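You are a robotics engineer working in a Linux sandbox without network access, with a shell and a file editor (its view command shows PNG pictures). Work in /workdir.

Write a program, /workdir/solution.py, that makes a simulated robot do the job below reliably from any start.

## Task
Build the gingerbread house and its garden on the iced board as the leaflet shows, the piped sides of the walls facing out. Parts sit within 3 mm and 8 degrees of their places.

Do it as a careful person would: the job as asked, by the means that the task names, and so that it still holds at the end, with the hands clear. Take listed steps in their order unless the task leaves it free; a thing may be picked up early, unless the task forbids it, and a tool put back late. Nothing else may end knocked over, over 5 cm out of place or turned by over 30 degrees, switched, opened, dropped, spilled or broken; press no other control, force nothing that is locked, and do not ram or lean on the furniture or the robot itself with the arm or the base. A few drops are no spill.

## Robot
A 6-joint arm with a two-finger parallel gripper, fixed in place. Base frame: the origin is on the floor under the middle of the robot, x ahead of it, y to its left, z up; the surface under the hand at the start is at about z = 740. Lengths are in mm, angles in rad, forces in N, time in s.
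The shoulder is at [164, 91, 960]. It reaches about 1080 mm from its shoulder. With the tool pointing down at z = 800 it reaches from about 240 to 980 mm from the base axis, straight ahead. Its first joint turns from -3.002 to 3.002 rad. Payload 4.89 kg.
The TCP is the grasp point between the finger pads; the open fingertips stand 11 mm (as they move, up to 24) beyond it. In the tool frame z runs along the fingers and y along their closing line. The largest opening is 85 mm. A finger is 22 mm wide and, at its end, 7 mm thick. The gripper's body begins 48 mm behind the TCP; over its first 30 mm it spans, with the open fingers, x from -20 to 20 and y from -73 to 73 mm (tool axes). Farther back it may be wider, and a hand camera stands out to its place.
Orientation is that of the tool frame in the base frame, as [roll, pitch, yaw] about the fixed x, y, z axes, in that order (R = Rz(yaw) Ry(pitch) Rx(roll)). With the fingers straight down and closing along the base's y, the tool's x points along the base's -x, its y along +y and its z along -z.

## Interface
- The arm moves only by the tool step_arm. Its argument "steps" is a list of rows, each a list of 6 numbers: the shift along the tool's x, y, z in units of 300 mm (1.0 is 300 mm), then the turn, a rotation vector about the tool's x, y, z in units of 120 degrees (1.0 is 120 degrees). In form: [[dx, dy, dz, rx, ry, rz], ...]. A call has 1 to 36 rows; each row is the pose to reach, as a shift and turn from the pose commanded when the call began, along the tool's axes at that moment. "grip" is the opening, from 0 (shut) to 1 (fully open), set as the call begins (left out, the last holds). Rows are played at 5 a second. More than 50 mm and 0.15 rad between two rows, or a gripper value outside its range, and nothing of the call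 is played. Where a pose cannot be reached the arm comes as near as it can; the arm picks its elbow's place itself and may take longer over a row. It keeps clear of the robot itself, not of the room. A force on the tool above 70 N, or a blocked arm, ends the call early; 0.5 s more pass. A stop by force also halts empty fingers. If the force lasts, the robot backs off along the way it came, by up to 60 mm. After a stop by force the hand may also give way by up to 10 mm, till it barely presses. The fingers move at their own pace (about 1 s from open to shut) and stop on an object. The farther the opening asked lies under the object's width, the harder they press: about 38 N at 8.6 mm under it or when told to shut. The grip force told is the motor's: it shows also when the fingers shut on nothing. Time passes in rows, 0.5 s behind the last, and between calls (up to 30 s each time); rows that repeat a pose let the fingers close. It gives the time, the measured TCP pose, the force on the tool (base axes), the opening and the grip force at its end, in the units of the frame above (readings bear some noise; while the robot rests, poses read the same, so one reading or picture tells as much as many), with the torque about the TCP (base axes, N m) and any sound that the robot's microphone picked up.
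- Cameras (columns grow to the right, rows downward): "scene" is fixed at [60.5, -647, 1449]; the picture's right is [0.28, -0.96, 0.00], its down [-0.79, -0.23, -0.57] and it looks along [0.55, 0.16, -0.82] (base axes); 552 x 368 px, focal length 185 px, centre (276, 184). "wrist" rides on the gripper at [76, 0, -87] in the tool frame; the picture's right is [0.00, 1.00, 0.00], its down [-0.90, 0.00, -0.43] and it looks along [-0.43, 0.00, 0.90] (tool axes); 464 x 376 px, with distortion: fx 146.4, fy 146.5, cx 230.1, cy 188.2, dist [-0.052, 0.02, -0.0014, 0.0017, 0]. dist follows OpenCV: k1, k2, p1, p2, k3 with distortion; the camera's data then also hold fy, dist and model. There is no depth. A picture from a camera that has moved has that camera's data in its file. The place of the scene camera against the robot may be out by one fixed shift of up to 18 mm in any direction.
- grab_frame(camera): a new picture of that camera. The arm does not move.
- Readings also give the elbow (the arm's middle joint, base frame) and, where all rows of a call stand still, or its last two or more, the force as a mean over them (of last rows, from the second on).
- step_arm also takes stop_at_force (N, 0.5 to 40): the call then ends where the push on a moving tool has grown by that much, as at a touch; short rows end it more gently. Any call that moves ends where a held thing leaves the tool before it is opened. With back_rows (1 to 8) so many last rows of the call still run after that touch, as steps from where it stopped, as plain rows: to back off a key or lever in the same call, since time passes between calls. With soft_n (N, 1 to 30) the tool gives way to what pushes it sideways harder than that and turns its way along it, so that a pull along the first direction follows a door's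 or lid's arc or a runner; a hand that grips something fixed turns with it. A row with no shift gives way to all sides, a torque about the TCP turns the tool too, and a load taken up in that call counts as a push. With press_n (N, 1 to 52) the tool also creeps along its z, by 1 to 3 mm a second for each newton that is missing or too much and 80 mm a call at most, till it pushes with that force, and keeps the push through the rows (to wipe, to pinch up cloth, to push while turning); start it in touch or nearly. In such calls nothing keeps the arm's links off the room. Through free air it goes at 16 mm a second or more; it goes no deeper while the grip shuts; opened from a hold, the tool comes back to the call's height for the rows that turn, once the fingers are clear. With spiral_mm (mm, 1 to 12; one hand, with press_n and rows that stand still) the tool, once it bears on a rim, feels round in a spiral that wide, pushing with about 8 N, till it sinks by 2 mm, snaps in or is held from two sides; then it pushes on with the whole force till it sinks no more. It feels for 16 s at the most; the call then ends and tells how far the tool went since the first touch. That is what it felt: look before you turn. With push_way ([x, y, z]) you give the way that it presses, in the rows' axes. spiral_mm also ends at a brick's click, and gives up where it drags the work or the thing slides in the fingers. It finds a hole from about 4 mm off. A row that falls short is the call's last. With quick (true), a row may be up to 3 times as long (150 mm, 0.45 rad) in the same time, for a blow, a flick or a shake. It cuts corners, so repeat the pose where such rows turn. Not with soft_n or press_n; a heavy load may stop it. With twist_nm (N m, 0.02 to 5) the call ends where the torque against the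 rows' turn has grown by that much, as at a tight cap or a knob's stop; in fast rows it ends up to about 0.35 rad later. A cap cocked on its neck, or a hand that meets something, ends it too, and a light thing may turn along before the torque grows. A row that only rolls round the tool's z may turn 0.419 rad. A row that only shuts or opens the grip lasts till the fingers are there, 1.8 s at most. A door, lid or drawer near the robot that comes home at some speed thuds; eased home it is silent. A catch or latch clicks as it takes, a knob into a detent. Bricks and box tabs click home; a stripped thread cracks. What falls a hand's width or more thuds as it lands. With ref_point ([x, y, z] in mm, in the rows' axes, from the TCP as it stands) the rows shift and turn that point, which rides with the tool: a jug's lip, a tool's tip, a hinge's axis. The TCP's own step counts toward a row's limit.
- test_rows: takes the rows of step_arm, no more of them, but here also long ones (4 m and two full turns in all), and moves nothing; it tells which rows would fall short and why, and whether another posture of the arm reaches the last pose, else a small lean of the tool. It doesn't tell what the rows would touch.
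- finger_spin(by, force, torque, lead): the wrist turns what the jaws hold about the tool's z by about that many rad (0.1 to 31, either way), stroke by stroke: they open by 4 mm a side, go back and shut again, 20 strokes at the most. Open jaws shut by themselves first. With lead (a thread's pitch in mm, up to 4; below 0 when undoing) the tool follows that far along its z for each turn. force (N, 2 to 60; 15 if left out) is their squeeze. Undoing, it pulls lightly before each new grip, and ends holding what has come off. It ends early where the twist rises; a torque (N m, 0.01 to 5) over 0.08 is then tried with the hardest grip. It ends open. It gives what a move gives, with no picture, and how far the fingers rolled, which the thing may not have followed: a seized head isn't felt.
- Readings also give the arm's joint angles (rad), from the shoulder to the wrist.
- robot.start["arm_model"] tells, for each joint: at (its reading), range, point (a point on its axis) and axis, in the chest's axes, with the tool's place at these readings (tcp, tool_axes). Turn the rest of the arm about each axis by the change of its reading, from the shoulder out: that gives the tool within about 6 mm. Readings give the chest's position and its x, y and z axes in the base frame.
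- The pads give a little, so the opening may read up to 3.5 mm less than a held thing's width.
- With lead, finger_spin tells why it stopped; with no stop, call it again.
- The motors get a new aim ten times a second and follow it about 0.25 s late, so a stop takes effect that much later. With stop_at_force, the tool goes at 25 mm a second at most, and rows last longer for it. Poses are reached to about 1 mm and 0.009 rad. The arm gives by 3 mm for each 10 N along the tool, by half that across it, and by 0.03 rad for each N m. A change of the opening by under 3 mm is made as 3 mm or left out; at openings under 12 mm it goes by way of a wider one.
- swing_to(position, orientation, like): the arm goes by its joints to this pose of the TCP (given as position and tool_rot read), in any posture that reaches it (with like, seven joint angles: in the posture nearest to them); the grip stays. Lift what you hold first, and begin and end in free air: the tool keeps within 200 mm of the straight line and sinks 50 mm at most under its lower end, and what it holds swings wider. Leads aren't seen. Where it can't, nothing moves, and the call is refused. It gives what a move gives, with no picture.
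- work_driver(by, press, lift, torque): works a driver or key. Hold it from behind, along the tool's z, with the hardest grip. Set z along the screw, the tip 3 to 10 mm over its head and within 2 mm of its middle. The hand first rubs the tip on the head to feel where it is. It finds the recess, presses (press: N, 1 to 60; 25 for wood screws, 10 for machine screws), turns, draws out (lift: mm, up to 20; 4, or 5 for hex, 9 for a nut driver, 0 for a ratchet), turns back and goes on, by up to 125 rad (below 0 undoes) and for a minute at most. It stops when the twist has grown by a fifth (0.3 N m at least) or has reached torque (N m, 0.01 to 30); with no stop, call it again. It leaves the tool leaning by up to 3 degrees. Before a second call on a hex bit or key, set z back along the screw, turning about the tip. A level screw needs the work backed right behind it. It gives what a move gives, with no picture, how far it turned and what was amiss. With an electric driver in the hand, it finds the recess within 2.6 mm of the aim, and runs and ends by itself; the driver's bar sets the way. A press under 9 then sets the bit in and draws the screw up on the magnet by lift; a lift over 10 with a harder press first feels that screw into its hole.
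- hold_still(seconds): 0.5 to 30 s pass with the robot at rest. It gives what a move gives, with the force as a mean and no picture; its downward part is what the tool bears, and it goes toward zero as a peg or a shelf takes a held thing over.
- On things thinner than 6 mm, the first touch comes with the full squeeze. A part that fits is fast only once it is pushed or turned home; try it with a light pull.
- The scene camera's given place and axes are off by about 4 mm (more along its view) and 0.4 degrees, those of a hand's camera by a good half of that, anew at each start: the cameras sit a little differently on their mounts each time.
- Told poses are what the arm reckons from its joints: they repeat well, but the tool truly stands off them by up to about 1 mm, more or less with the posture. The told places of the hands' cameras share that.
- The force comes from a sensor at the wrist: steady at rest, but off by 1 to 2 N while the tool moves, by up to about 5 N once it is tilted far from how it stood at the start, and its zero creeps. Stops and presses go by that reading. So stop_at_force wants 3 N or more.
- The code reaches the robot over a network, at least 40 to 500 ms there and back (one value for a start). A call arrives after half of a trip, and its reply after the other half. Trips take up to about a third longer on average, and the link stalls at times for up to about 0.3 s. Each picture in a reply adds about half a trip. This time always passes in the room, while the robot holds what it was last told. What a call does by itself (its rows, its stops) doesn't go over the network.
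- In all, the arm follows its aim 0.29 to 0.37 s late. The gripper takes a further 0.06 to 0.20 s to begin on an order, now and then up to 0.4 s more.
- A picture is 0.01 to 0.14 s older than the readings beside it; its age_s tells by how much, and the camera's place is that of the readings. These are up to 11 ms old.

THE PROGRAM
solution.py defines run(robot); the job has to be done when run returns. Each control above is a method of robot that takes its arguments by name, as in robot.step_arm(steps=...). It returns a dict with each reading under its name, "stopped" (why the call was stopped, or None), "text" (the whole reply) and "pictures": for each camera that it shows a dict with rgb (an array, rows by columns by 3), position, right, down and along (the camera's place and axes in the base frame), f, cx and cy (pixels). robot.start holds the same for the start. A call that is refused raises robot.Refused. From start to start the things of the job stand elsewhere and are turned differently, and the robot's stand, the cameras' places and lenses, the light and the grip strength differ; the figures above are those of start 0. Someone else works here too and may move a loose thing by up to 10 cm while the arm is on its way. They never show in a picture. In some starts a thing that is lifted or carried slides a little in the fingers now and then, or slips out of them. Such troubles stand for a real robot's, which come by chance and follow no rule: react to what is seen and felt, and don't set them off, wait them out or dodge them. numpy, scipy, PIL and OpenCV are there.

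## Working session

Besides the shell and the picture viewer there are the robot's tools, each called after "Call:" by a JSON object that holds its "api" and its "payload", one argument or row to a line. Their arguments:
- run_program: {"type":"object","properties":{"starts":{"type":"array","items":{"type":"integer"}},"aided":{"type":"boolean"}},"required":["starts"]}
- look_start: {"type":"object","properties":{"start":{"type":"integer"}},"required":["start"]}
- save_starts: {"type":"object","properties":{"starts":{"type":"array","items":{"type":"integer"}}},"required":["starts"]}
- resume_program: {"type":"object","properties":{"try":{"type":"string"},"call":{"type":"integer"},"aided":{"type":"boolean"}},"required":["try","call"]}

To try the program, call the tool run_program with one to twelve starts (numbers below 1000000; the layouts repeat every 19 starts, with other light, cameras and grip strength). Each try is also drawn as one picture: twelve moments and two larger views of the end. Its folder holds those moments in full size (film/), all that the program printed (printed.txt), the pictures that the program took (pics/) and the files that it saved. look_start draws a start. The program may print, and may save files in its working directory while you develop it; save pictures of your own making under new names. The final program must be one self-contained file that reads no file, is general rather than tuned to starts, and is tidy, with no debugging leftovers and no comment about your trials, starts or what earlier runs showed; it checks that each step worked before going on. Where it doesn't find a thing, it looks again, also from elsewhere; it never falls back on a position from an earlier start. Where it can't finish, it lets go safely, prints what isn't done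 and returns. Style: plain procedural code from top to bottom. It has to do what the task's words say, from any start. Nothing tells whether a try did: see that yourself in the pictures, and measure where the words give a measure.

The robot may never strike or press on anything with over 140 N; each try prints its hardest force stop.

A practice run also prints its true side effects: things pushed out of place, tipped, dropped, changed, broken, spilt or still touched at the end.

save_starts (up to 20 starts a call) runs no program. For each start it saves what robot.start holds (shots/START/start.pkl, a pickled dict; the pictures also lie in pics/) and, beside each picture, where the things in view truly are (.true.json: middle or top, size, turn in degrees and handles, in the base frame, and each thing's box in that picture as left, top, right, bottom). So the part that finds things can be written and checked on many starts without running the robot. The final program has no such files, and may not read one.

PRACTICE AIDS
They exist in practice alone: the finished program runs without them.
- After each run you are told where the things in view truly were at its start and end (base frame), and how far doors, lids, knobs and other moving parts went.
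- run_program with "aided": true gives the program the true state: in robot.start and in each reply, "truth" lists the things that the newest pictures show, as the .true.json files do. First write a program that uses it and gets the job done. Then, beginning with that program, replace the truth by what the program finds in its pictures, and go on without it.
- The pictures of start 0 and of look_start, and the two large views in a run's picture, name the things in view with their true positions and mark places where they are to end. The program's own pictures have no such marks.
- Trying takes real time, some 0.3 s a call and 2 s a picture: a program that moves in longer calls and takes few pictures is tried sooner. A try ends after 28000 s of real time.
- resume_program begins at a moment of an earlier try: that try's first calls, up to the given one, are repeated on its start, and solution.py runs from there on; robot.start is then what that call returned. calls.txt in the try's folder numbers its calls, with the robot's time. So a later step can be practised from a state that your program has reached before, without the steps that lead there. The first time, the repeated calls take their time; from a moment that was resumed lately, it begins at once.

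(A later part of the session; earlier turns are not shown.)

```bash
cd /workdir && cat dev/src/b_vision.py dev/src/c_arm.py
```

```text
# ---------------------------------------------------------------- pictures

EYE = {'mount': np.eye(4), 'white': np.array([1.0, 0.9, 0.8])}


def ramp(value, zero, one):
    return np.clip((value - zero) / (one - zero), 0, 1)


def colour_maps(rgb):
    """How much each pixel looks like each of the colours."""
    r, g, b = np.log(np.maximum(cv2.GaussianBlur(rgb, (0, 0), 0.6), 0) / EYE['white'] + 4).transpose(2, 0, 1)
    warm, yellow, light = r - g, g - b, np.minimum(np.minimum(r, g), b) / 0.4
    return np.array([
        ramp(warm, 0.28, 0.38) * ramp(warm, 1.2, 0.9) * ramp(yellow, 0.1, 0.3),
        ramp(warm, 0.8, 1.2) * ramp(yellow, -0.3, -0.1),
        ramp(warm, 0.5, 1.0) * ramp(yellow, 0.0, -0.25),
        ramp(warm, -0.1, -0.3) * ramp(yellow, 0.12, 0.3),
        ramp(warm, -0.05, -0.17) * ramp(yellow, 0.0, -0.1),
        ramp(abs(warm), 0.2, 0.08) * ramp(abs(yellow), 0.3, 0.14),
        light, -light], np.float32)


def make_view(picture):
    """A picture freed of distortion, with its camera and a mask of what the fingers leave open."""
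    rgb = picture['rgb'].astype(np.float32)
    lens = np.array([[picture['f'], 0, picture['cx']], [0, picture.get('fy', picture['f']), picture['cy']], [0, 0, 1]])
    hidden = np.ones(rgb.shape[:2], np.uint8)
    hidden[3:-3, 3:-3] = 0
    on_hand = 'dist' in picture
    if on_hand:
        grid = cv2.initUndistortRectifyMap(lens, np.array(picture['dist'], float), None, lens, rgb.shape[1::-1], cv2.CV_32FC1)
        rgb = cv2.remap(rgb, *grid, cv2.INTER_CUBIC, borderMode=cv2.BORDER_REPLICATE)
        hidden = cv2.remap(hidden, *grid, cv2.INTER_NEAREST, borderValue=1) | hidden
        black = (cv2.blur(rgb, (3, 3)).max(2) < 50).astype(np.uint8)
        black[:int(picture['cy']) + 8] = 0
        hidden |= cv2.dilate(black, np.ones((7, 7), np.uint8))
        hidden[int(picture['cy']) + 90:] = 1
    axes = np.column_stack([picture['right'], picture['down'], picture['along']])
    return {'rgb': rgb, 'maps': colour_maps(rgb), 'open': hidden == 0, 'lens': lens, 'on_hand': on_hand,
            'told': frame(picture['position'], Rotation.from_matrix(axes).as_matrix())}


def camera(view):
    return view['told'] @ EYE['mount'] if view['on_hand'] else view['told']


def pixels(view, points):
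    """Pixel places of points that are given in the camera's frame."""
    lens = view['lens']
    return points[..., :2] / np.maximum(points[..., 2:], 1.0) * lens.diagonal()[:2] + lens[:2, 2]


def project(view, points):
    return pixels(view, carry(inv(camera(view)), points))


def at_height(view, pixel, z):
    """The point at height z that a pixel shows."""
    eye = camera(view)
    ray = eye[:3, :3] @ inv(view['lens']) @ np.r_[pixel, 1]
    return eye[:3, 3] + ray * (z - eye[2, 3]) / min(ray[2], -1e-3)


def index(view, places):
    height, width = view['open'].shape
    return (np.clip(places[..., 1] + 0.5, 0, height - 1).astype(int), np.clip(places[..., 0] + 0.5, 0, width - 1).astype(int))


def in_front(corners):
    """The part of a polygon that lies in front of the camera."""
    if corners[:, 2].min() > 10:
        return corners
    kept = []
    for a, b in zip(corners, np.roll(corners, -1, 0)):
        if a[2] > 10:
            kept.append(a)
        if (a[2] > 10) != (b[2] > 10):
            kept.append(a + (b - a) * (10 - a[2]) / (b[2] - a[2]))
    return np.array(kept).reshape(-1, 3)


def render(view, things):
    """The depth and the colour (-1 for none) that these things give each pixel."""
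    height, width = view['open'].shape
    nearness, colour = np.full((height, width), 1e-4), np.full((height, width), -1)
    for thing in things:
        pose = inv(camera(view)) @ thing['pose']
        for body in SHAPES[thing['name']]:
            vertices, normals = carry(pose, body['vertices']), body['normals'] @ pose[:3, :3].T
            for face, normal in zip(body['faces'], normals):
                offset = normal @ vertices[face[0]]
                corners = in_front(vertices[face]) if offset < -1e-3 else []
                if len(corners) < 3:
                    continue
                places = pixels(view, corners)
                u0, v0 = np.maximum(places.min(0), 0).astype(int)
                u1, v1 = np.minimum(places.max(0) + 2, (width, height)).astype(int)
                if u1 <= u0 or v1 <= v0:
                    continue
                mask = np.zeros((v1 - v0, u1 - u0), np.uint8)
                cv2.fillPoly(mask, [np.round((places - (u0, v0)) * 16).astype(np.int32)], 1, shift=4)
                a, b, c = normal @ inv(view['lens']) / offset
                near = np.clip(a * np.arange(u0, u1) + b * np.arange(v0, v1)[:, None] + c,
                               1 / corners[:, 2].max(), 1 / corners[:, 2].min())
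                wins = (mask > 0) & (near > nearness[v0:v1, u0:u1])
                nearness[v0:v1, u0:u1][wins] = near[wins]
                colour[v0:v1, u0:u1][wins] = body['colour']
    return 1 / nearness, colour


def outline(edges, view, poses):
    """For each pose: the edge samples' pixels, outward normals, lengths (0 off the silhouette) and depths."""
    poses = (inv(camera(view)) @ poses).astype(np.float32)
    edges = edges.astype(np.float32)
    axes, origin = poses[:, :3, :3].transpose(0, 2, 1), poses[:, None, :3, 3]
    points = edges[:, :3] @ axes + origin
    eye = -(axes @ origin.transpose(0, 2, 1))[..., 0]
    facing = [eye @ n.T > (n * edges[:, :3]).sum(1) for n in (edges[:, 6:9], edges[:, 9:12])]
    sign = (facing[0].astype(np.float32) - facing[1]) * (points[..., 2] > 15)
    places = pixels(view, points)
    along = pixels(view, points + edges[:, 3:6] @ axes) - places
    length = np.hypot(along[..., 0], along[..., 1]) + 1e-6
    normals = along[..., ::-1] * (-1, 1) * (sign / length)[..., None]
    return places, normals, length * abs(sign), np.maximum(points[..., 2], 15)


def likeness(edges, views, poses, probe):
    """For each pose, how well the silhouette parts the thing's colour from other colours (-1 to 1)."""
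    colours, scores = edges[:, 12].astype(int), []
    for batch in np.array_split(poses, len(poses) * len(edges) // 200000 + 1):
        gain, total = 0.0, 15.0
        for view in views:
            places, normals, length, depth = outline(edges, view, batch)
            scale = view['lens'][0, 0] / depth
            inner = index(view, places - normals * np.maximum(scale * np.minimum(probe, edges[:, 13]), 1.0)[..., None])
            outer = index(view, places + normals * np.maximum(scale * probe, 2.0)[..., None])
            step = np.clip(view['maps'][(colours, *inner)] - view['maps'][(colours, *outer)], -1, 1)
            seen = view['open'][inner] & view['open'][outer]
            gain = gain + (step * length * seen).sum(1)
            total = total + (length * np.where(seen, 1, 0.3)).sum(1)
        scores.append(gain / total)
    return np.concatenate(scores)


def search(edges, views, poses, spread, probe, keep=30, pivot=np.eye(4)):
    """Climbs from the best of many poses to the one that fits the views best. Gives it and its likeness."""
    few = edges[RANDOM.permutation(len(edges))[:150]]
    poses = poses[np.argsort(-likeness(few, views, poses, probe))[:keep]]
    for shrink in 0.7 ** np.arange(8):
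        steps = RANDOM.normal(size=(len(poses), 30, 6)) * spread * shrink
        steps[:, 0] = 0
        tried = poses[:, None] @ (pivot @ nudges(steps.reshape(-1, 6)) @ inv(pivot)).reshape(len(poses), -1, 4, 4)
        scores = likeness(edges, views, tried.reshape(-1, 4, 4), max(probe * shrink, 2.0)).reshape(len(poses), -1)
        order = np.argsort(-scores.max(1))[:max(4, int(len(poses) * 0.7))]
        poses = tried[order, scores.argmax(1)[order]]
    return poses[0], scores.max()


def match_edges(thing, edges, view, reach):
    """Finds, across each visible piece of the silhouette, the edge in the picture."""
    places, normals, length, depth = (a[0] for a in outline(edges, view, thing['pose'][None]))
    distance, behind = render(view, WORLD)
    colours = edges[:, 12].astype(int)
    inner, outer = index(view, places - normals), index(view, places + 2 * normals)
    slack = np.where(colours == DARK, 6, 4)
    seen = ((length > 0.7) & view['open'][inner] & view['open'][outer] & (behind[outer] != colours)
            & (distance[outer] > depth - slack) & (distance[inner] > depth - 12)
            & ((behind[inner] == colours) | (colours == DARK)))
    if not seen.any():
        return np.zeros((0, 3)), np.zeros((0, 2)), np.zeros((0, 2)), np.zeros(0), 0.0
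    places, normals, length, colours = places[seen], normals[seen], length[seen], colours[seen]
    offsets = np.arange(-reach - 2, reach + 2.1, 0.25)
    sideways = normals[:, ::-1] * (1, -1) * np.minimum(length, 8)[:, None]
    grid = places[:, None] + normals[:, None] * offsets[:, None]
    profile = np.mean([cv2.remap(view['rgb'], (grid + sideways[:, None] * k).astype(np.float32), None, cv2.INTER_LINEAR)
                       for k in (-0.3, -0.1, 0.1, 0.3)], 0)
    slope = 4 * np.linalg.norm(gaussian_filter1d(profile, 2.5, axis=1, order=1), axis=2)
    kind = view['maps'][(colours[:, None], *index(view, grid))]
    contrast = np.clip(kind[:, 1:-15] - kind[:, 15:-1], 0, 1)
    before, middle, after = slope[:, 7:-9], slope[:, 8:-8], slope[:, 9:-7]
    merit = (middle > before) * (middle >= after) * contrast * np.sqrt(middle) / (1 + (offsets[8:-8] / reach) ** 2)
    best = np.arange(len(places)), merit.argmax(1)
    found = (merit[best] > 0) & (contrast[best] > 0.3) & (middle[best] > 4)
    bend = np.minimum(before[best] - 2 * middle[best] + after[best], -1e-6)
    offset = offsets[8:-8][best[1]] + 0.125 * (before[best] - after[best]) / bend
    weight = np.minimum(length, 8) * ramp(contrast[best], 0, 0.7) * ramp(middle[best], 0, 10)
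    return (edges[seen, :3][found], (places + normals * offset[:, None])[found], normals[found], weight[found],
            np.minimum(length, 8).sum())


def refine(thing, views, sigma, edges=None, reaches=(3, 2, 1.5), pivot=None, calibrate=False):
    """Fits a thing's pose to the edges in the views. Gives the share of the outline that was found.

    sigma says how far the pose may be off, at a pivot given in the thing's frame or else at its middle.
    With calibrate, the hand camera's mount is fitted along.
    """
    edges = EDGES[thing['name']] if edges is None else edges
    pivot = at(*centroid(thing['name'])) if pivot is None else pivot
    first, share = thing['pose'] @ pivot, 0.0
    stiffness = 1 / np.r_[sigma, np.array([4, 4, 4, 0.01, 0.01, 0.01]) * (1 if calibrate else 1e-4), 0.15] ** 2
    mount, swell = EYE['mount'], 0.0
    for reach in reaches:
        matches = [match_edges(thing, edges, view, reach) for view in views]
        for _ in range(4):
            system = np.diag(stiffness)
            pull = -stiffness * np.r_[difference(first, thing['pose'] @ pivot), difference(mount, EYE['mount']), swell]
            found = 0.0
            for view, (points, targets, normals, weight, _) in zip(views, matches):
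                pose, points = inv(camera(view)) @ thing['pose'] @ pivot, carry(inv(pivot), points)
                seen = carry(pose, points)
                miss = ((pixels(view, seen) - targets) * normals).sum(1) + swell
                way = normals * view['lens'].diagonal()[:2] / seen[:, 2:]
                way = np.c_[way, -(way * seen[:, :2]).sum(1) / seen[:, 2]]
                own = way @ pose[:3, :3]
                slopes = np.c_[own, np.cross(points, own), -way, -np.cross(seen, way), np.ones(len(miss))]
                trust = weight / (1 + (miss / (0.25 * reach)) ** 2)
                system += slopes.T @ (slopes * trust[:, None])
                pull -= slopes.T @ (trust * miss)
                found += (weight * (abs(miss) < 0.8)).sum()
            step = np.linalg.solve(system, pull)
            put(thing, thing['pose'] @ pivot @ nudges(step[:6])[0] @ inv(pivot))
            swell += step[12]
            if calibrate:
                EYE['mount'] = EYE['mount'] @ nudges(step[6:12])[0]
        share = found / (sum(match[4] for match in matches) + 20)
    return share


def coverage(thing, views):
    """The share of the pixels at which a thing should show that do have its colour; 1 if it is hidden."""
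    hits = total = 10
    for view in views:
        depth, colour = render(view, [thing])
        shown = (colour >= 0) & (colour < GREY) & view['open'] & (depth < render(view, WORLD)[0] + 0.1)
        hits += (view['maps'][:, shown][colour[shown], np.arange(shown.sum())] > 0.3).sum()
        total += shown.sum()
    return hits / total


# ---------------------------------------------------------------- the arm

SHOULDER = np.array([60.0, 0.0, 960.0])
CAMERA_ON_HAND = np.array([76.0, 0.0, -87.0])
BALL = np.array([heading(turn * DEG) * np.cos(rise * DEG) + Z * np.sin(rise * DEG)
                 for rise in (-80, -55, -28, 0) for turn in range(0, 360, 30)])

# The last readings, the commanded pose (aim), the held part and its pose in the tool's frame (grip).
ARM = {'held': None}


class Failed(Exception):
    """A step could not be done."""


class Dropped(Exception):
    """The held part has left the fingers."""


def wrist(position, z):
    """The axes of the fifth and the fourth joint, how far the arm is stretched, and the wrist's radius."""
    centre = position - 242 * z - SHOULDER
    radius = np.hypot(centre[0], centre[1])
    side = heading(np.arctan2(centre[1], centre[0]) - np.arcsin(134 / max(radius, 135)) + np.pi / 2)
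    out = unit(np.cross(z, side))
    return out, side, np.linalg.norm(centre - 134 * side - 100 * out), radius


def roll_of(pose):
    """The last joint's angle, whose range ends near 0 and a full turn less a little."""
    out = wrist(pose[:3, 3], pose[:3, 2])[0]
    return np.arctan2(np.cross(out, pose[:3, 2]) @ pose[:3, 0], out @ pose[:3, 0]) % (2 * np.pi)


def reachable(pose):
    stretch, radius = wrist(pose[:3, 3], pose[:3, 2])[2:]
    return stretch < 805 and radius > 260 and abs(roll_of(pose) - np.pi) < 166 * DEG and pose[2, 2] < -0.4


def bearing(point):
    return np.arctan2(point[1] - SHOULDER[1], point[0] - SHOULDER[0])


def between(start, end, step, count=None):
    """Rows from one pose to another: the TCP goes straight, and the last joint stays within its range."""
    rolls = roll_of(start), roll_of(end)

    def part_way(share):
        position = start[:3, 3] + (end[:3, 3] - start[:3, 3]) * share
        z = unit(start[:3, 2] + (end[:3, 2] - start[:3, 2]) * share)
        out, roll = wrist(position, z)[0], rolls[0] + (rolls[1] - rolls[0]) * share
        return pointing(position, z, np.cos(roll) * out + np.sin(roll) * np.cross(out, z))

    if not count:
        marks = [part_way(share) for share in np.linspace(0, 1, 9)]
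        turn = 8 * max(np.linalg.norm(difference(a, b)[3:]) for a, b in zip(marks, marks[1:]))
        count = max(1, int(np.ceil(max(np.linalg.norm(end[:3, 3] - start[:3, 3]) / step, turn / 0.138))))
    return [part_way((k + 1) / count) for k in range(count)]


def take_reading(reply):
    ARM['pose'] = frame(reply['position'], Rotation.from_euler('xyz', reply['tool_rot']).as_matrix())
    ARM['opening'], ARM['squeeze'], ARM['stopped'] = reply['opening'], reply['finger_force'], reply.get('stopped') or ''


def reset_aim():
    ARM['aim'], ARM['doubt'] = ARM['pose'], np.diag([0.3, 0.3, 0.3, 0.002, 0.002, 0.002]) ** 2


def track_aim(aim, free):
    """Keeps the estimate of the commanded pose, from which all rows count, true to the readings in free air."""
    step = inv(ARM['aim']) @ aim
    back = step[:3, :3].T
    lever = np.block([[back, -back @ np.cross(np.eye(3), step[:3, 3])], [np.zeros((3, 3)), back]])
    doubt = lever @ ARM['doubt'] @ lever.T + np.diag([0.04, 0.04, 0.04, 1e-4, 1e-4, 1e-4]) ** 2
    if free:
        gain = doubt @ inv(doubt + np.diag([0.5, 0.5, 0.5, 0.004, 0.004, 0.004]) ** 2)
        aim, doubt = aim @ nudges(gain @ difference(aim, ARM['pose']))[0], doubt - gain @ doubt
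    ARM['aim'], ARM['doubt'] = aim, doubt


def check_hold():
    if ARM['held'] and ('left the tool' in ARM['stopped'] or ARM['opening'] < 1.5 or ARM['squeeze'] < 0.5):
        raise Dropped


def play(robot, poses, free=False, **options):
    """Plays poses as rows. Tells whether all were played."""
    for first in range(0, len(poses), 36):
        batch = poses[first:first + 36]
        rows = [(difference(ARM['aim'], pose) / ([300] * 3 + [120 * DEG] * 3)).tolist() for pose in batch]
        take_reading(robot.step_arm(steps=rows, **options))
        miss, way = difference(batch[-1], ARM['pose']), difference(ARM['aim'], batch[-1])
        reached = not ARM['stopped'] and np.linalg.norm(miss[:3]) < (4 if free else 12) and np.linalg.norm(miss[3:]) < 0.08
        if reached:
            track_aim(batch[-1], free and first + 36 >= len(poses))
        elif "row's line" in ARM['stopped']:
            share = difference(ARM['aim'], ARM['pose'])[:3] @ way[:3] / (way[:3] @ way[:3])
            track_aim(ARM['aim'] @ nudges(way * share)[0], False)
            ARM['doubt'] += np.diag([0.2, 0.2, 0.2, 0, 0, 0]) ** 2
        else:
            reset_aim()
        check_hold()
        if not reached:
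            return False
    return True


def move(robot, *targets, step=45.0, rest=1, free=False, **options):
    poses = []
    for target in targets:
        poses += between(poses[-1] if poses else ARM['aim'], target, step)
    return play(robot, poses + poses[-1:] * rest, free, **options)


def set_fingers(robot, opening):
    play(robot, [ARM['aim']] * 3, grip=min(opening / 85, 1))


def tip_length(opening):
    """How far the fingertips stand beyond the TCP."""
    return 24.5 - 57.15 * (1 - np.sqrt(1 - (opening / 114.3 - 0.1) ** 2))


@lru_cache(maxsize=None)
def hand_points(opening):
    """Points on the skin of the fingers, the gripper and its camera, in the tool's frame."""
    half, tip = opening / 2, tip_length(opening)
    sections = [(tip - back, 11, half, half + 7 + back * 0.12) for back in (0, 3, 6, 10, 14, 18, 23, 28, 33, 38)]
    sections += [(z, 20, 0, min(73, half + y))
                 for z, y in ((tip - 44, 24), (-28, 31), (-34, 36), (-41, 42), (-48, 48), (-55, 55), (-62, 62), (-70, 64), (-78, 66))]
    points = [(x, side * y, z) for z, width, near, far in sections for side in (-1, 1)
              for x in np.linspace(-width, width, 5) for y in np.linspace(near, far, 3 + int(far - near) // 10)]
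    points += [heading(a) * r + Z * z for z, r in ((-80, 40), (-100, 42), (-125, 42), (-150, 45), (-190, 50))
               for a in np.arange(18) * 20 * DEG]
    points += [CAMERA_ON_HAND + (x, y, z) for x in (-30, -18, -5, 6, 18) for y in (-22, -11, 0, 11, 22) for z in (-30, 8)]
    return np.array(points)


def wrist_points(tool):
    """Points on the underside of the wrist's joints, with the tool at this pose."""
    out, side = wrist(tool[:3, 3], tool[:3, 2])[:2]
    centre = tool[:3, 3] - 242 * tool[:3, 2]
    joints = [centre + a * out + b * side for a, b in ((20, 0), (-40, 0), (-100, 15), (-100, -65), (-100, -145))]
    return np.vstack([joint + 48 * BALL for joint in joints])


def distance_from(bodies, points):
    """The least distance of these points from the bodies, negative inside, 25 at the most."""
    least = 25.0
    for body in bodies:
        near = ((points > body['vertices'].min(0) - least) & (points < body['vertices'].max(0) + least)).all(1)
        if near.any():
            least = min(least, body['distance'](points[near]).min())
        if least < 0:
            break
    return least


def clearance(points, *ignored):
    """The least distance of these points from the table and from all things."""
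    least = points[:, 2].min() - TABLE
    low, high = points.min(0) - 25, points.max(0) + 25
    for thing in WORLD:
        corners = corners_of(thing)
        if least > 0 and (corners.max(0) > low).all() and (corners.min(0) < high).all() and all(thing is not i for i in ignored):
            least = min(least, distance_from(SHAPES[thing['name']], carry(inv(thing['pose']), points)))
    return least


def map_cell(points):
    return np.clip(points[..., :2] / 4 + 350.5, 0, 699).astype(np.int32)


def skyline(ignored):
    """A map of how high things stand on the table, each widened by a margin."""
    heights = np.full((700, 700), TABLE + BOARD_TOP, np.float32)
    shapes = [corners_of(thing) for thing in WORLD if thing is not ignored]
    for corners in sorted(shapes, key=lambda corners: corners[:, 2].max()):
        cv2.fillConvexPoly(heights, cv2.convexHull(map_cell(corners)), max(corners[:, 2].max(), TABLE + BOARD_TOP))
    return cv2.dilate(heights, np.ones((7, 7), np.uint8)).T


def height_over(heights, points):
    return (points[:, 2] - heights[tuple(map_cell(points).T)]).min()


def overhead(pose, height):
    """The pose lifted to that height, drawn in toward the robot where the arm is too short for it."""
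    pose = raised(pose, max(0, height - pose[2, 3]))
    while wrist(pose[:3, 3], pose[:3, 2])[2] > 808:
        pose = at(*unit((SHOULDER - pose[:3, 3]) * (1, 1, 0)) * 4) @ pose
    return pose


def route(start, end, opening):
    """Rows that go up, across and down again, as high as the hand and what it holds need to pass over everything."""
    points = [hand_points(round(ARM['opening'])), hand_points(round(opening))]
    if ARM['held']:
        points.append(carry(ARM['grip'], SKINS[ARM['held']['name']]))
    points, heights = np.vstack(points), skyline(ARM['held'])
    rows = [start] + between(start, end, 40)
    fine = [start] + [pose for a, b in zip(rows, rows[1:]) for pose in between(a, b, 0, 4)]
    needs = [pose[2, 3] + 12 - height_over(heights, np.vstack([carry(pose, points), wrist_points(pose)])) for pose in fine]
    levels = np.array([max(*needs[max(0, 4 * k - 4):4 * k + 5], pose[2, 3]) for k, pose in enumerate(rows)])
    levels = np.minimum(np.maximum.accumulate(levels), np.maximum.accumulate(levels[::-1])[::-1])
    stops = [overhead(pose, level) for pose, level in zip(rows, levels)]
    poses = [start]
    for k, stop in enumerate(stops + [end]):
        if np.linalg.norm(difference(poses[-1], stop) * (1, 1, 1, 100, 100, 100)) > 0.5:
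            poses += between(poses[-1], stop, 48) + [stop] * (k == 0 or k == len(stops) - 1)
    return poses[1:]


def travel(robot, target, opening=None):
    """Goes to a pose in free air, over everything on the way."""
    options = {} if opening is None else {'grip': opening / 85}
    for _ in range(2):
        poses = route(ARM['aim'], target, opening or ARM['opening'])
        while poses and np.allclose(poses[-1], target, atol=1e-6):
            poses.pop()
        if play(robot, poses + [target] * 3, True, **options):
            return
        move(robot, overhead(ARM['aim'], ARM['aim'][2, 3] + 30))
    raise Failed('the arm is blocked')


def snap(robot):
    return make_view(robot.grab_frame(camera='wrist')['pictures']['wrist'])


def viewpoint(eye, azimuth):
    """A pose that has the camera at eye, looking down, on that side of the tool or as near to it as can be reached."""
    outward = unit((eye - SHOULDER) * (1, 1, 0))
    for pull in range(0, 500, 30):
        for lean in (0, 0.2):
            for change in (0, 180, 25, -25, 155, -155, 55, -55, 90, -90):
                pose = pointing((0, 0, 0), outward * lean - Z, heading(azimuth + change * DEG))
                pose[:3, 3] = eye - outward * pull * np.sign((eye - SHOULDER) @ outward - 550) - pose[:3, :3] @ CAMERA_ON_HAND
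                while reachable(pose):
                    if clearance(carry(pose, hand_points(round(ARM['opening'])))) > 12:
                        return pose
                    pose = raised(pose, 10)
    raise Failed('a place to look from is out of reach')


def look(robot, eye, azimuth):
    travel(robot, viewpoint(eye, azimuth))
    return snap(robot)


def look_twice(robot, spot, height, azimuth):
    """Two pictures from above a spot, one from either side of the line through it along the azimuth."""
    azimuth += np.pi * (heading(azimuth) @ ARM['aim'][:3, 0] < 0)
    eyes = [np.r_[spot[:2], height] + 55 * heading(azimuth + side * np.pi / 2) for side in (1, -1)]
    return [look(robot, eye, azimuth) for eye in sorted(eyes, key=lambda eye: np.linalg.norm(eye - ARM['aim'][:3, 3]))]
```

```bash
cd /workdir && cat dev/src/d_find.py
```

```text
# ---------------------------------------------------------------- finding the board and the racks

# How far a pose may be off: on the table, anywhere, and standing in a slot.
FLAT = np.array([1, 1, 1e-4, 1e-6, 1e-6, 0.01])
FREE = np.array([1, 1, 1, 0.05, 0.05, 0.05])
IN_SLOT = np.array([1.5, 0.6, 0.1, 0.04, 0.002, 0.01])


def flat_poses(centre, radius, step, yaws):
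    span = np.arange(-radius, radius + 1, step)
    x, y, yaw = (a.ravel() for a in np.meshgrid(span, span, yaws))
    return nudges(np.c_[centre[0] + x, centre[1] + y, TABLE + 0 * x, 0 * x, 0 * x, yaw][np.hypot(x, y) <= radius])


def fit_base(base, views, doubt):
    """Fits the board by its slots, a rack also by its outline and what stands in it. Tells whether it is there."""
    edges, before = SLOT_EDGES[base['name']], base['pose']
    if base['name'] != 'board':
        edges = np.vstack([edges, edges_with_riders(base)])
    if refine(base, views, FLAT * doubt, edges) > 0.25:
        return True
    put(base, before)
    return False


def search_base(base, views, centre, radius):
    """Looks for the board or a rack around a point. Tells whether it is there."""
    poses, before = flat_poses(centre, radius, 14, np.arange(45) * 8 * DEG), base['pose']
    for other in bases():
        if other is not base:
            poses = poses[np.linalg.norm(poses[:, :2, 3] - other['pose'][:2, 3], axis=1) > 230]
    edges = edges_with_riders(base)
    if base['name'] == 'board':
        edges = np.vstack([edges, SLOT_EDGES['board']])
    pose = search(edges, views, poses, FLAT * 7, 14)[0]
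    turns = np.array([pose @ at(yaw=k * np.pi / 2) for k in range(4)])
    pose, score = max((search(edges, views, turn @ nudges(RANDOM.normal(size=(300, 6)) * FLAT * 4), FLAT * 3, 4, 8)
                       for turn in turns), key=lambda result: result[1])
    put(base, pose)
    if score > 0.12 and fit_base(base, views, 5):
        return True
    put(base, before)
    return False


def look_over(robot, spot):
    """A wide view of the table around a spot, from high up on the robot's side."""
    return look(robot, np.r_[spot[:2], TABLE + 400] - 90 * heading(bearing(spot)), bearing(spot) + np.pi)


def find_board(robot):
    """Finds the board, and learns from it the camera's true mount and the colour of white."""
    board = new_thing('board', at())
    scene = make_view(robot.start['pictures']['scene'])
    guess = search(SHAPES['board'][0]['edges'], [scene], flat_poses(SHOULDER, 900, 30, np.arange(12) * 15 * DEG),
                   FLAT * 14, 25, 60)[0]
    ahead = bearing(ARM['pose'][:3, 3])
    for spot in [guess[:3, 3]] + [SHOULDER + 620 * heading(ahead + turn * DEG) for turn in (0, -35, 35, -70, 70)]:
        overview = look_over(robot, spot)
        if not search_base(board, [overview], spot, 260):
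            continue
        icing = carry(board['pose'], RANDOM.uniform((-130, -100, BOARD_TOP), (130, 100, BOARD_TOP), (500, 3)))
        white = np.median(overview['rgb'][index(overview, project(overview, icing))], 0)
        EYE['white'], EYE['mount'] = white / white[0], np.eye(4)
        overview['maps'] = colour_maps(overview['rgb'])
        centre, views = board['pose'][:3, 3], []
        for turn, height in ((140, 190), (80, 260), (20, 190), (290, 190), (230, 260), (185, 190)):
            azimuth = bearing(centre) + turn * DEG
            views.append(look(robot, centre + Z * height + 20 * heading(azimuth), azimuth))
        if refine(board, views, FLAT * 10, SLOT_EDGES['board'], (5, 4, 3, 2, 1.5, 1.5), calibrate=True) > 0.6:
            return board, [overview] + views
    raise Failed('the board was not found')


def find_rack(robot, name, board, views):
    """Finds a rack with the plates in it, and adds the pictures taken of it to the views."""
    rack = new_thing(name, at(z=TABLE))
    for part, (x, y) in RACK_SLOTS[name].items():
        new_thing(part, at(x, y, TABLE + RACK_TOP - SLOT_DEPTH), rack)
    centre = board['pose'][:3, 3]
    for turn in (None, -30, 30, 0):
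        wide = views[0] if turn is None else look_over(robot, SHOULDER + 640 * heading(bearing(centre) + turn * DEG))
        if search_base(rack, [wide], centre, 520):
            near = [look(robot, carry(rack['pose'], (x, y, 260)), yaw_of(rack['pose'])) for x, y in ((110, -70), (-30, -20))]
            if fit_base(rack, near, 5):
                views += near
                return
    raise Failed(f'the {name} was not found')


def fence_off_leaflet():
    """Marks the far side of the table, where the leaflet stands, as closed to the hand."""
    first, second = (rack['pose'][:3, 3] for rack in racks())
    away = unit(np.cross(Z, second - first))
    away *= np.sign(away @ (first - SHOULDER))
    edge = max(((corners_of(rack) - first) @ away).max() for rack in racks())
    new_thing('backdrop', pointing((first + second) / 2 + away * (edge + 85 + 200), Z, np.cross(away, Z)))


# ---------------------------------------------------------------- finding the parts

def main_colour(name):
    """The colour by which a part is sighted: the snowman shows by its buttons."""
    return GREEN if name == 'snowman' else SHAPES[name][0]['colour']


def resting_attitudes(name):
    """The ways a part lies on a level top, apart from turns about the vertical."""
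    if name in PLATES:
        return [turned(X, np.pi / 2), turned(X, -np.pi / 2)]
    if name == 'chimney':
        return [at()] + [turned(axis, np.pi / 2) for axis in (X, -X, Y, -Y)]
    return [at()] if name == 'roof' else [turned(X, 80.2 * DEG)]


def unexplained(view, thing):
    """The view with all known parts but this one masked out."""
    known = render(view, [other for other in WORLD if other is not thing and other['name'] not in SLOTS])[1] >= 0
    return {**view, 'open': view['open'] & (cv2.dilate(known.astype(np.uint8), np.ones((5, 5), np.uint8)) == 0)}


def patches(view, name):
    """Patches that a part could account for, by colour and size: the middle's pixel and place of each."""
    sizes = np.sort(np.ptp(CORNERS[name], axis=0))
    level, least = (0.12, 4) if name == 'snowman' else (0.5, 0.06 * sizes[1] * sizes[2])
    mask = ((view['maps'][main_colour(name)] > level) & view['open']).astype(np.uint8)
    _, _, stats, middles = cv2.connectedComponentsWithStats(cv2.morphologyEx(mask, cv2.MORPH_CLOSE, np.ones((5, 5), np.uint8)))
    found = []
    for stat, middle in zip(stats[1:], middles[1:]):
        point = at_height(view, middle, TABLE + 22)
        area = stat[4] * (carry(inv(camera(view)), point)[2] / view['lens'][0, 0]) ** 2
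        if least < area < 3 * sizes[1] * sizes[2] and np.linalg.norm(point - nearest_base(point)['pose'][:3, 3]) < 400:
            found.append((middle, point))
    return found


def likely_poses(name, view, pixel, count=16000):
    """Random poses that put a part at a pixel, most of them resting on what is under it."""
    resting = np.array(resting_attitudes(name))
    poses = nudges(np.c_[np.zeros((count, 5)), RANDOM.uniform(-np.pi, np.pi, count)]) @ resting[RANDOM.integers(len(resting), size=count)]
    tumbled = RANDOM.random(count) < 0.65
    poses[tumbled, :3, :3] = Rotation.from_quat(RANDOM.normal(size=(tumbled.sum(), 4))).as_matrix()
    lift = -(poses[:, 2, :3] @ (CORNERS[name] - centroid(name)).T).min(1)
    lift += tumbled * (RANDOM.random(count) < 0.3) * RANDOM.uniform(-10, 90, count)
    eye, point = camera(view)[:3, 3], at_height(view, pixel, TABLE + 22)
    scatter = RANDOM.normal(size=(count, 3)) * (1, 1, 0) * RANDOM.uniform(2, 11, (count, 1))
    heights = support_heights(point + scatter) + lift
    middles = eye + (point - eye) * ((heights - eye[2]) / (point[2] - eye[2]))[:, None] + scatter
    poses[:, :3, 3] = middles - poses[:, :3, :3] @ centroid(name)
    return poses


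def sightings(name, views, thing=None):
    """Poses at which a part of this kind seems to lie, the likeliest first; near the thing, if one is given."""
    views = [unexplained(view, thing) for view in views]
    edges = SHAPES[name][0]['edges'] if name == 'lollipop' else EDGES[name]
    seeds = sorted(((np.linalg.norm(point - camera(view)[:3, 3]), pixel, point, view)
                    for view in views for pixel, point in patches(view, name)), key=lambda seed: seed[0])
    tried, found = [], []
    for _, pixel, point, view in seeds:
        far_off = thing and np.linalg.norm((point - middle_of(thing))[:2]) > 80
        if far_off or len(tried) > 11 or any(np.linalg.norm(point - other) < 12 for other in tried):
            continue
        tried.append(point)
        witnesses = [other for other in views if other is view or other['open'][index(other, project(other, point))]]
        witnesses = views if thing else sorted(witnesses, key=lambda other: np.linalg.norm(camera(other)[:3, 3] - point))[:4]
        pose, score = search(edges, witnesses, likely_poses(name, view, pixel), FREE * (2.5, 2.5, 2.5, 1.6, 1.6, 1.6), 5, 40,
                             at(*centroid(name)))
        found.append((pose, score * len(witnesses) / (len(witnesses) + 0.3)))
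    poses = [pose for pose, score in sorted(found, key=lambda result: -result[1]) if score > 0.12]
    return [pose for k, pose in enumerate(poses) if all(np.linalg.norm(pose[:3, 3] - other[:3, 3]) > 12 for other in poses[:k])]


def levelled(thing):
    """The pose of a part that lies nearly flat on the table, a rack or the board, squared up; else None."""
    name, pose = thing['name'], thing['pose'].copy()
    up = max((attitude[2, :3] for attitude in resting_attitudes(name)), key=lambda up: up @ pose[2, :3])
    if up @ pose[2, :3] < np.cos((4 if name in PLATES or name == 'roof' else 8) * DEG):
        return None
    middle = middle_of(thing)
    pose[:3, :3] = turned(np.cross(pose[:3, :3] @ up, Z), 1)[:3, :3] @ pose[:3, :3]
    pose[:3, 3] = middle - pose[:3, :3] @ centroid(name)
    gap = carry(pose, CORNERS[name])[:, 2].min() - support_heights([middle])[0]
    return raised(pose, -gap) if abs(gap) < 3 else None


def fit_lollipop(lollipop, views):
    """Fits the ball, then the stick: in a hole if there is one under it, else wherever it shows."""
    ball, stick = (body['edges'] for body in SHAPES['lollipop'])
    share = refine(lollipop, views, FREE * (4, 4, 4, 1e-4, 1e-4, 1e-4), ball)
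    centre = lollipop['pose'][:3, 3]
    for foot in holes():
        if np.linalg.norm(centre - foot - 41 * Z) < 7:
            lollipop['pose'] = pointing(centre, centre - foot, X)
            return share
    poses = np.array([at(*centre, yaw * DEG) @ turned(X, tilt * DEG) for yaw in range(0, 360, 5) for tilt in range(35, 175, 4)])
    tips = centre - 41 * poses[:, :3, 2]
    lollipop['pose'] = search(stick, views, poses[tips[:, 2] > support_heights(tips) - 1.5], FREE * (0.1, 0.1, 0.1, 1, 1, 0), 2, 12)[0]
    share = min(share, refine(lollipop, views, FREE * (1, 1, 1, 1, 1, 1e-4)))
    centre, axis = lollipop['pose'][:3, 3], lollipop['pose'][:3, 2]
    lollipop['pose'] = pointing(centre, axis, np.cross(Z, axis))
    return share


def holes():
    """The floors of the holes for lollipops."""
    return [carry(base['pose'], (x, y, TOPS[base['name']] - SLOT_DEPTH))
            for base in bases() for x, y, width, depth in SLOTS[base['name']] if width == depth]


def fit_loose(thing, views):
    """Fits a part whose pose is roughly known. Gives how well it fits, from 0 to 1."""
    if thing['name'] == 'lollipop':
        share = fit_lollipop(thing, views)
    else:
        share = refine(thing, views, FREE * 4, reaches=(4, 3, 2, 1.5, 1.5))
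    free, level = thing['pose'], levelled(thing)
    if level is not None:
        thing['pose'] = level
        level_share = refine(thing, views, FLAT * (2, 2, 1, 1, 1, 5), pivot=inv(level) @ at(*middle_of(thing)), reaches=(2, 1.5, 1.5))
        if level_share < 0.88 * share:
            thing['pose'] = free
        share = max(share, level_share)
    return share * coverage(thing, views)


def look_alikes(name, pose):
    """A pose and the other one in which the part looks much the same."""
    if name in PLATES:
        return [pose, pose @ at(z=CORNERS[name][:, 2].max()) @ turned(Y, np.pi)]
    return [pose, pose @ at(yaw=np.pi / 2)] if name == 'chimney' else [pose]


def close_views(robot, thing, azimuth):
    return look_twice(robot, middle_of(thing), max(corners_of(thing)[:, 2].max() + 130, TABLE + 175), azimuth)


def stand_in_slot(plate, views):
    """If a plate stands upright in a slot of a rack, it becomes one of that rack's plates."""
    rack = nearest_base(plate['pose'][:3, 3])
    pose = inv(rack['pose']) @ plate['pose']
    x, y, z = pose[:3, 3]
    for slot_x, slot_y, length, _ in SLOTS[rack['name']] if rack['name'] in RACK_SLOTS else []:
        if pose[2, 2] > 0.98 and abs(pose[0, 0]) > 0.997 and abs(x - slot_x) < length / 2 and np.hypot(y - slot_y, z - RACK_TOP + SLOT_DEPTH) < 3:
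            plate['base'] = rack
            plate['pose'] = rack['pose'] @ at(x, slot_y, RACK_TOP - SLOT_DEPTH, np.pi * (pose[0, 0] < 0))
            refine(plate, views, IN_SLOT, pivot=at())


def examine(robot, name, guess):
    """Takes a close look for a part near a guessed pose. Enters it into the world and gives it, if it is there."""
    thing, views = new_thing(name, guess), []
    for turn in (90, 0):
        views += close_views(robot, thing, yaw_of(nearest_base(guess[:3, 3])['pose']) + turn * DEG)
        results = []
        for start in [thing['pose']] + sightings(name, views, thing)[:2]:
            for thing['pose'] in look_alikes(name, start):
                results.append((fit_loose(thing, views), thing['pose']))
        score, thing['pose'] = max(results, key=lambda result: result[0])
        if name not in PLATES and score > 0.45 and (name == 'lollipop' or levelled(thing) is not None):
            return thing
    if score < 0.25:
        forget(thing)
        return None
    if name in PLATES:
        stand_in_slot(thing, views)
    return thing


def seek(robot, name, spot):
    """Looks for a part around a spot, then over each rack and the board. Gives it, or None."""
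    yaw = yaw_of(nearest_base(spot)['pose'])
    elsewhere = sorted((carry(base['pose'], (0, y, 0)) for base in bases() for y in (-150, 50)),
                       key=lambda place: np.linalg.norm(place - spot))
    for place, turn in [(spot, 90), (spot, 0)] + [(place, 90) for place in elsewhere]:
        views = look_twice(robot, place, TABLE + 290, yaw + turn * DEG)
        for guess in sightings(name, views)[:2]:
            thing = examine(robot, name, guess)
            if thing:
                return thing
    return None


def find_loose(robot, name, count, views):
    """Enters up to count loose parts of a kind into the world: sighted in the views and confirmed from close by."""
    found = []
    for guess in sightings(name, views)[:count + 2]:
        if len(found) < count and all(np.linalg.norm(guess[:3, 3] - other['pose'][:3, 3]) > 18 for other in found):
            found += filter(None, [examine(robot, name, guess)])
    for _ in range(count - len(found)):
        seek(robot, name, carry(racks()[0]['pose'], (0, -150, 0)))


def piping(plate, views, side):
    """The share of a standing plate's face, on that side along its y, that is not bare biscuit."""
    body = SHAPES[plate['name']][0]
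    points = RANDOM.uniform((-60, 0, 14), (60, 0, 90), (3000, 3))
    points = carry(plate['pose'], points[body['distance'](points) < -2.9] + 3 * side * Y)
    bare = [1.0]
    for view in views:
        if carry(inv(plate['pose']), camera(view)[:3, 3])[1] * side > 25:
            seen = carry(inv(camera(view)), points)
            places = index(view, pixels(view, seen))
            bare += list(view['maps'][BROWN][places][view['open'][places] & (render(view, WORLD)[0][places] > seen[:, 2] - 8)])
    return 1 - np.mean(bare)


def confirm(robot, thing):
    """Looks whether a part stands in its rack or on the board as believed, and corrects its pose."""
    name, base = thing['name'], thing['base']
    azimuth = yaw_of(thing['pose'] if name in PLATES else base['pose'] @ at(yaw=np.pi / 2))
    views = close_views(robot, thing, azimuth)
    if not fit_base(base, views, 2):
        search_base(base, [look_over(robot, base['pose'][:3, 3])], base['pose'][:3, 3], 140)
        views = close_views(robot, thing, azimuth)
        fit_base(base, views, 4)
    if name == 'lollipop':
        share = fit_lollipop(thing, views)
    elif base['name'] == 'board':
        share = refine(thing, views, FREE * (1.5, 1.5, 1.5, 0.6, 0.3, 0.4))
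    else:
        share = refine(thing, views, IN_SLOT, pivot=at())
    if name in PIPED and piping(thing, views, 1) > piping(thing, views, -1) + 0.03:
        thing['pose'] = thing['pose'] @ at(yaw=np.pi)
    return share > 0.2 and coverage(thing, views) > 0.5


def locate(robot, thing):
    """Finds a part anew: where it is believed to be, or else wherever it is. Gives it, or None."""
    name, believed = thing['name'], thing['pose']
    if thing['base'] and confirm(robot, thing):
        return thing
    forget(thing)
    return examine(robot, name, believed) or seek(robot, name, believed[:3, 3])
```

```bash
cd /workdir && cat dev/src/e_plan.py
```

```text
# ---------------------------------------------------------------- the ways to hold a part

# Opposite points (x, z, x, z) on a plate's edge by which it can be taken when it lies flat.
EDGE_PAIRS = {
    'wall': [(x, 0, x, 66) for x in (0, 14, -14, 28, -28)],
    'window gable': [(52, 0, 59.5, 53), (-52, 0, -59.5, 53)],
    'doorway gable': [(52, 0, 59.5, 53), (-52, 0, -59.5, 53)],
    'door': [(-12, 24, 12, 24), (-12, 33, 12, 33), (0, 0, 0, 49.7)],
    'ridge': [(x, 0, x, 37) for x in (18, -18, 28, -28)],
    'forked tree': [(-23.5, 32, 23.5, 32), (-30, 10, 30, 10), (6, 0, 6, 70), (-6, 0, -6, 70)],
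    'pointed tree': [(-23.5, 22, 23.5, 22), (-17.5, 42, 17.5, 42), (-30, 0, 30, 0)],
    'man': [(-21, 44.5, 21, 44.5), (0, 0, 0, 67.3)],
    'snowman': [(-14.3, 28, 14.3, 28), (0, 0, 0, 63)],
    'fence': [(-40, 16, 40, 16), (-40, 28, 40, 28)] + [(x, 0, x, 38) for x in (0, 17, -17)],
}


def hold(cost, point, closing, approach, width, depth=0.0, aside=0.0, firm=False, rough=False):
    """A hold with fingers that close along one direction and point along another, given in the part's frame.

    The point lies between the pads, depth behind the fingertips and aside of their middle.
    A firm hold bears the full squeeze. A rough one is good only for setting the part down for a better one.
    """
    pinch = frame(point, np.column_stack([np.cross(closing, approach), closing, approach]))
    return {'cost': cost, 'pinch': pinch, 'hand': pinch @ at(-aside, 0, depth - tip_length(width)),
            'width': width, 'firm': firm, 'rough': rough}


def spun(vector, axis, degrees):
    return turned(axis, degrees * DEG)[:3, :3] @ vector


def face_holds(name):
    """Holds on a plate's faces, from all round it; the more of it between the pads, the better."""
    middle, body = centroid(name), SHAPES[name][0]
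    pad = np.array([(x, back) for x in np.linspace(-10, 10, 11) for back in range(1, 36, 2)])
    found = []
    for angle in range(0, 360, 15):
        approach = spun(-Z, Y, angle)
        across = np.cross(Y, approach)
        for offset in range(-48, 49, 6):
            strip = SKINS[name][abs((SKINS[name] - middle) @ across - offset) < 20] - middle
            for depth in (13.5, 17.5, 23, 29, 35) if len(strip) else ():
                tips = middle + offset * across + ((strip @ approach).min() + depth) * approach
                area = 4 * (body['distance'](tips + pad @ [across, -approach]) < 0).sum()
                if area > 110:
                    found.append(hold(500 / area + abs(offset) / 8, tips, Y, approach, 6, firm=True))
    return found


def edge_holds(name, pairs, normal):
    """Holds on opposite edges, with the fingers square to the face or leaning over it."""
    found = []
    for a, b in np.array(pairs, float):
        closing, width, point = unit(b - a), np.linalg.norm(b - a), (a + b) / 2
        lever = np.linalg.norm(np.cross(centroid(name) - point, closing))
        for inward in (normal, -normal):
            for lean, aside in [(0, 0), (0, 7), (0, -7)] + [(side * lean, None) for side in (1, -1) for lean in (20, 35, 45, 52)]:
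                approach = spun(inward, closing, lean)
                aside = 11 * np.sign(np.cross(closing, approach) @ inward) if lean else aside
                found += [hold(2 + lever / 15 + cost + abs(aside) / 10, point + beyond * inward, closing, approach, width,
                               aside=aside, rough=name != 'roof' or lean != 0) for beyond, cost in ((1.8, 0), (0.4, 4))]
    return found


def lollipop_holds(pose):
    """Holds on the ball, and from the ball to the stick's end, with the fingers closing level."""
    down = -pose[2, :3]
    level = X if down[2] > -0.95 else unit(np.cross(down, Y))
    found = []
    for turn in range(0, 180, 15):
        closing = spun(level, down, turn)
        found += [hold(5 * abs(closing[2]) + 25 / depth + abs(aside) / 6, 0 * Z, closing, spun(down, closing, lean), 18, depth, aside, firm=True)
                  for lean in (0, 15, -15, 30, -30, 40, -40, 50, -50)
                  for depth, aside in ((12, 0), (7, 0), (5, 5.5), (5, -5.5), (4, 7), (4, -7), (2.5, 0))]
    if abs(down[2]) < 0.25:
        along = np.cross(down, X) * np.sign(np.cross(down, X)[2])
        found += [hold(9 + abs(aside) / 6, -15.8 * along, along, down, 50, 8.1, aside, rough=True) for aside in (0, 4, -4, 7, -7)]
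    return found


@lru_cache(maxsize=None)
def fixed_holds(name):
    if name == 'roof':
        return edge_holds(name, [((x, -33, 3), (x, 33, 3)) for x in range(-48, 49, 12)], Z)
    if name == 'chimney':
        return [hold(cost + extra, 4 * Z, closing, spun(-Z, closing, lean), width, depth)
                for cost, closing, width in ((0, X, 22), (1, Y, 20)) for lean in range(-180, 180, 5)
                for extra, depth in ((0, 4), (0.5, 1.5), (1, -0.5))]
    return face_holds(name) + edge_holds(name, [((a, 0, b), (c, 0, d)) for a, b, c, d in EDGE_PAIRS[name]], Y)


def holds(name, pose):
    """All holds on a part at a pose, each with the hand either way round."""
    found = lollipop_holds(pose) if name == 'lollipop' else fixed_holds(name)
    return found + [{**one, 'hand': one['hand'] * (-1, -1, 1, 1)} for one in found]


# ---------------------------------------------------------------- choosing a hold and a place

def opening_for(width):
    return min(width + 9, 85)


@lru_cache(maxsize=None)
def swept_hand(width):
    """Points of the open hand on its way in."""
    return np.vstack([hand_points(opening_for(width)) - Z * back for back in (0, 12, 28)])


def fits_hand(name, option):
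    """Tells whether the hand gets round the part itself."""
    return (distance_from(SHAPES[name], carry(option['hand'], swept_hand(option['width']))) > 1
            and distance_from(SHAPES[name], carry(option['hand'], hand_points(option['width']))) > -0.7)


def strain(tool, width, thing, heights):
    """A cost for the little room that the hand has at a pose; infinite if it cannot get there."""
    if not all(reachable(pose) for pose in (tool, raised(tool, 25), tool @ at(z=-40))) or height_over(heights, wrist_points(tool)) < 8:
        return np.inf
    room = clearance(carry(tool, np.vstack([swept_hand(width), hand_points(width)])), thing)
    return np.inf if room < 0.8 else 4 / min(room, 8) + 3 * (abs(roll_of(tool) - np.pi) > 150 * DEG)


def lean_cost(upright):
    """A cost for leaning the tool, given the cosine of its lean."""
    lean = np.arccos(np.clip(upright, -1, 1)) / DEG
    return np.where(lean < 58, (lean / 30) ** 2, np.inf)


def choose_hold(thing, pose, places, rough, shuffle=0.0):
    """The best plan to take a part from a pose and set it down at one of the places (cost, pose), or None."""
    options = [option for option in holds(thing['name'], pose) if rough or not option['rough']]
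    hands, goals = np.array([option['hand'] for option in options]), np.array([goal for _, goal in places])
    bounds = (np.array([option['cost'] for option in options]) + RANDOM.uniform(0, shuffle, len(options))
              + lean_cost(-hands[:, :3, 2] @ pose[2, :3]) + lean_cost(-goals[:, 2, :3] @ hands[:, :3, 2].T)
              + np.array([[cost] for cost, _ in places])).T
    heights, best, least = skyline(thing), None, np.inf
    for k in np.argsort(bounds.min(1)):
        if bounds[k].min() + 1 >= least:
            break
        option, tool = options[k], pose @ hands[k]
        taking = strain(tool, option['width'], thing, heights)
        if taking == np.inf or not fits_hand(thing['name'], option):
            continue
        for g in np.argsort(bounds[k])[:40]:
            if bounds[k, g] + taking + 0.5 >= least:
                break
            there = goals[g] @ hands[k]
            cost = bounds[k, g] + taking + strain(there, option['width'], thing, heights) + abs(roll_of(tool) - roll_of(there)) / 10
            if cost < least:
                best, least = {**option, 'cost': cost, 'tool': tool, 'goal': goals[g]}, cost
    return best


def stood(name, attitude):
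    """The attitude moved to stand on the origin, and the length along x of what would be inside a slot."""
    skin = carry(attitude, SKINS[name])
    foot = skin[skin[:, 2] < skin[:, 2].min() + SLOT_DEPTH - 0.5]
    return at(*-(foot.min(0) + foot.max(0))[:2] / 2, -foot[:, 2].min()) @ attitude, np.ptp(foot[:, 0])


def side_stances(name):
    """The attitudes, other than on its foot, in which a flat part can stand in a slot along x."""
    if name == 'roof':
        return [pointing((0, 0, 0), Y, Z), pointing((0, 0, 0), Y, -Z)]
    hull = cv2.convexHull(SHAPES[name][0]['outline'])[:, 0] - centroid(name)[::2]
    sides = [(a, unit(b - a), np.linalg.norm(b - a)) for a, b in zip(hull, np.roll(hull, -1, 0))]
    return [turned(Y, np.arctan2(way[1], way[0])) for a, way, length in sides if 4 < -a @ way < length - 4 and way[0] < 0.99]


def if_free(thing, base, cost, pose):
    """A list with the place (cost, pose) on a rack or the board, or an empty one if other things are in the way."""
    skin = carry(pose, SKINS[thing['name']])
    room = min(distance_from(SHAPES[other['name']], carry(inv(other['pose']), skin))
               for other in WORLD if other is not thing and other is not base)
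    return [(cost + 15 / room + np.linalg.norm(pose[:3, 3] - thing['pose'][:3, 3]) / 300, pose)] if room > 5 else []


def slot_places(thing, attitudes):
    """The free slots of the racks in which a part can stand in one of the attitudes."""
    return [place for stance, foot in (stood(thing['name'], attitude) for attitude in attitudes)
            for rack in racks() for x, y, length, _ in SLOTS[rack['name']] if length > foot + 0.9 for yaw in (0, np.pi)
            for place in if_free(thing, rack, 3 * (length < foot + 8), rack['pose'] @ at(x, y, RACK_TOP - SLOT_DEPTH, yaw) @ stance)]


def flat_places(thing, attitudes):
    """The free places on the front of the racks and the board at which a part can lie in one of the attitudes."""
    spots = [(rack, x, -95) for rack in racks() for x in (-45, 0, 45)] + [(base, -5, -62) for base in bases() if base['name'] == 'board']
    return [place for stance, _ in (stood(thing['name'], attitude) for attitude in attitudes)
            for base, x, y in spots for yaw in range(0, 360, 30)
            for place in if_free(thing, base, 2 * (base['name'] == 'board'), base['pose'] @ at(x, y, TOPS[base['name']], yaw * DEG) @ stance)]


def parking_stages(thing):
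    """Places at which a part can be set down for a new hold, in groups from the most useful one on."""
    name, resting = thing['name'], resting_attitudes(thing['name'])
    if name in PLATES:
        stages = [slot_places(thing, [at()]), slot_places(thing, side_stances(name)), flat_places(thing, resting)]
    elif name == 'roof':
        stages = [flat_places(thing, resting), slot_places(thing, side_stances(name))]
    elif name == 'chimney':
        stages = [flat_places(thing, resting[:1]), flat_places(thing, resting[1:])]
    else:
        stages = [[(cost, pose @ turn) for cost, pose in flat_places(thing, resting) for turn in symmetries(name)]]
    return [places for places in stages if places]


def symmetries(name):
    """The turns about its own z that leave a part as it is."""
    count = 1 if name in PIPED else 24 if name == 'lollipop' else 2
    return [at(yaw=2 * np.pi * k / count) for k in range(count)]


def pose_gap(name, first, second):
    """How far apart two poses of a part are: at its middle, and in angle."""
    middle = (CORNERS[name].min(0) + CORNERS[name].max(0)) / 2
    angle = min(np.linalg.norm(difference(first, second @ turn)[3:]) for turn in symmetries(name))
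    if name == 'lollipop':
        angle = np.arccos(min(1, first[:3, 2] @ second[:3, 2]))
    return np.linalg.norm(carry(first, middle) - carry(second, middle)), angle


def choose_detour(thing, goals, shuffle):
    """A plan that sets a part down where it can be taken on toward its goal, or None."""
    name, stages = thing['name'], parking_stages(thing)
    for rank, places in enumerate(stages):
        plans = []
        for _ in range(12):
            plan = len(plans) < 3 and places and choose_hold(thing, thing['pose'], places, True, shuffle)
            if not plan:
                break
            pose = plan['goal'] if name != 'lollipop' else pointing(plan['goal'][:3, 3], plan['goal'][:3, 2], np.cross(Z, plan['goal'][:3, 2]))
            ahead = [(goals, False)] * (name not in PLATES or rank == 0) + [(better, True) for better in stages[:rank]]
            onward = next(filter(None, (choose_hold(thing, pose, *target) for target in ahead)), None)
            if onward:
                plans.append((plan['cost'] + onward['cost'], plan))
            axes = slice(2, 3) if name == 'lollipop' else slice(0, 3)
            places = [(cost, other) for cost, other in places
                      if np.linalg.norm(other[:3, 3] - pose[:3, 3]) > 100 or not np.allclose(other[:3, axes], pose[:3, axes], atol=0.1)]
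        if plans:
            return min(plans, key=lambda pair: pair[0])[1]
    return None
```

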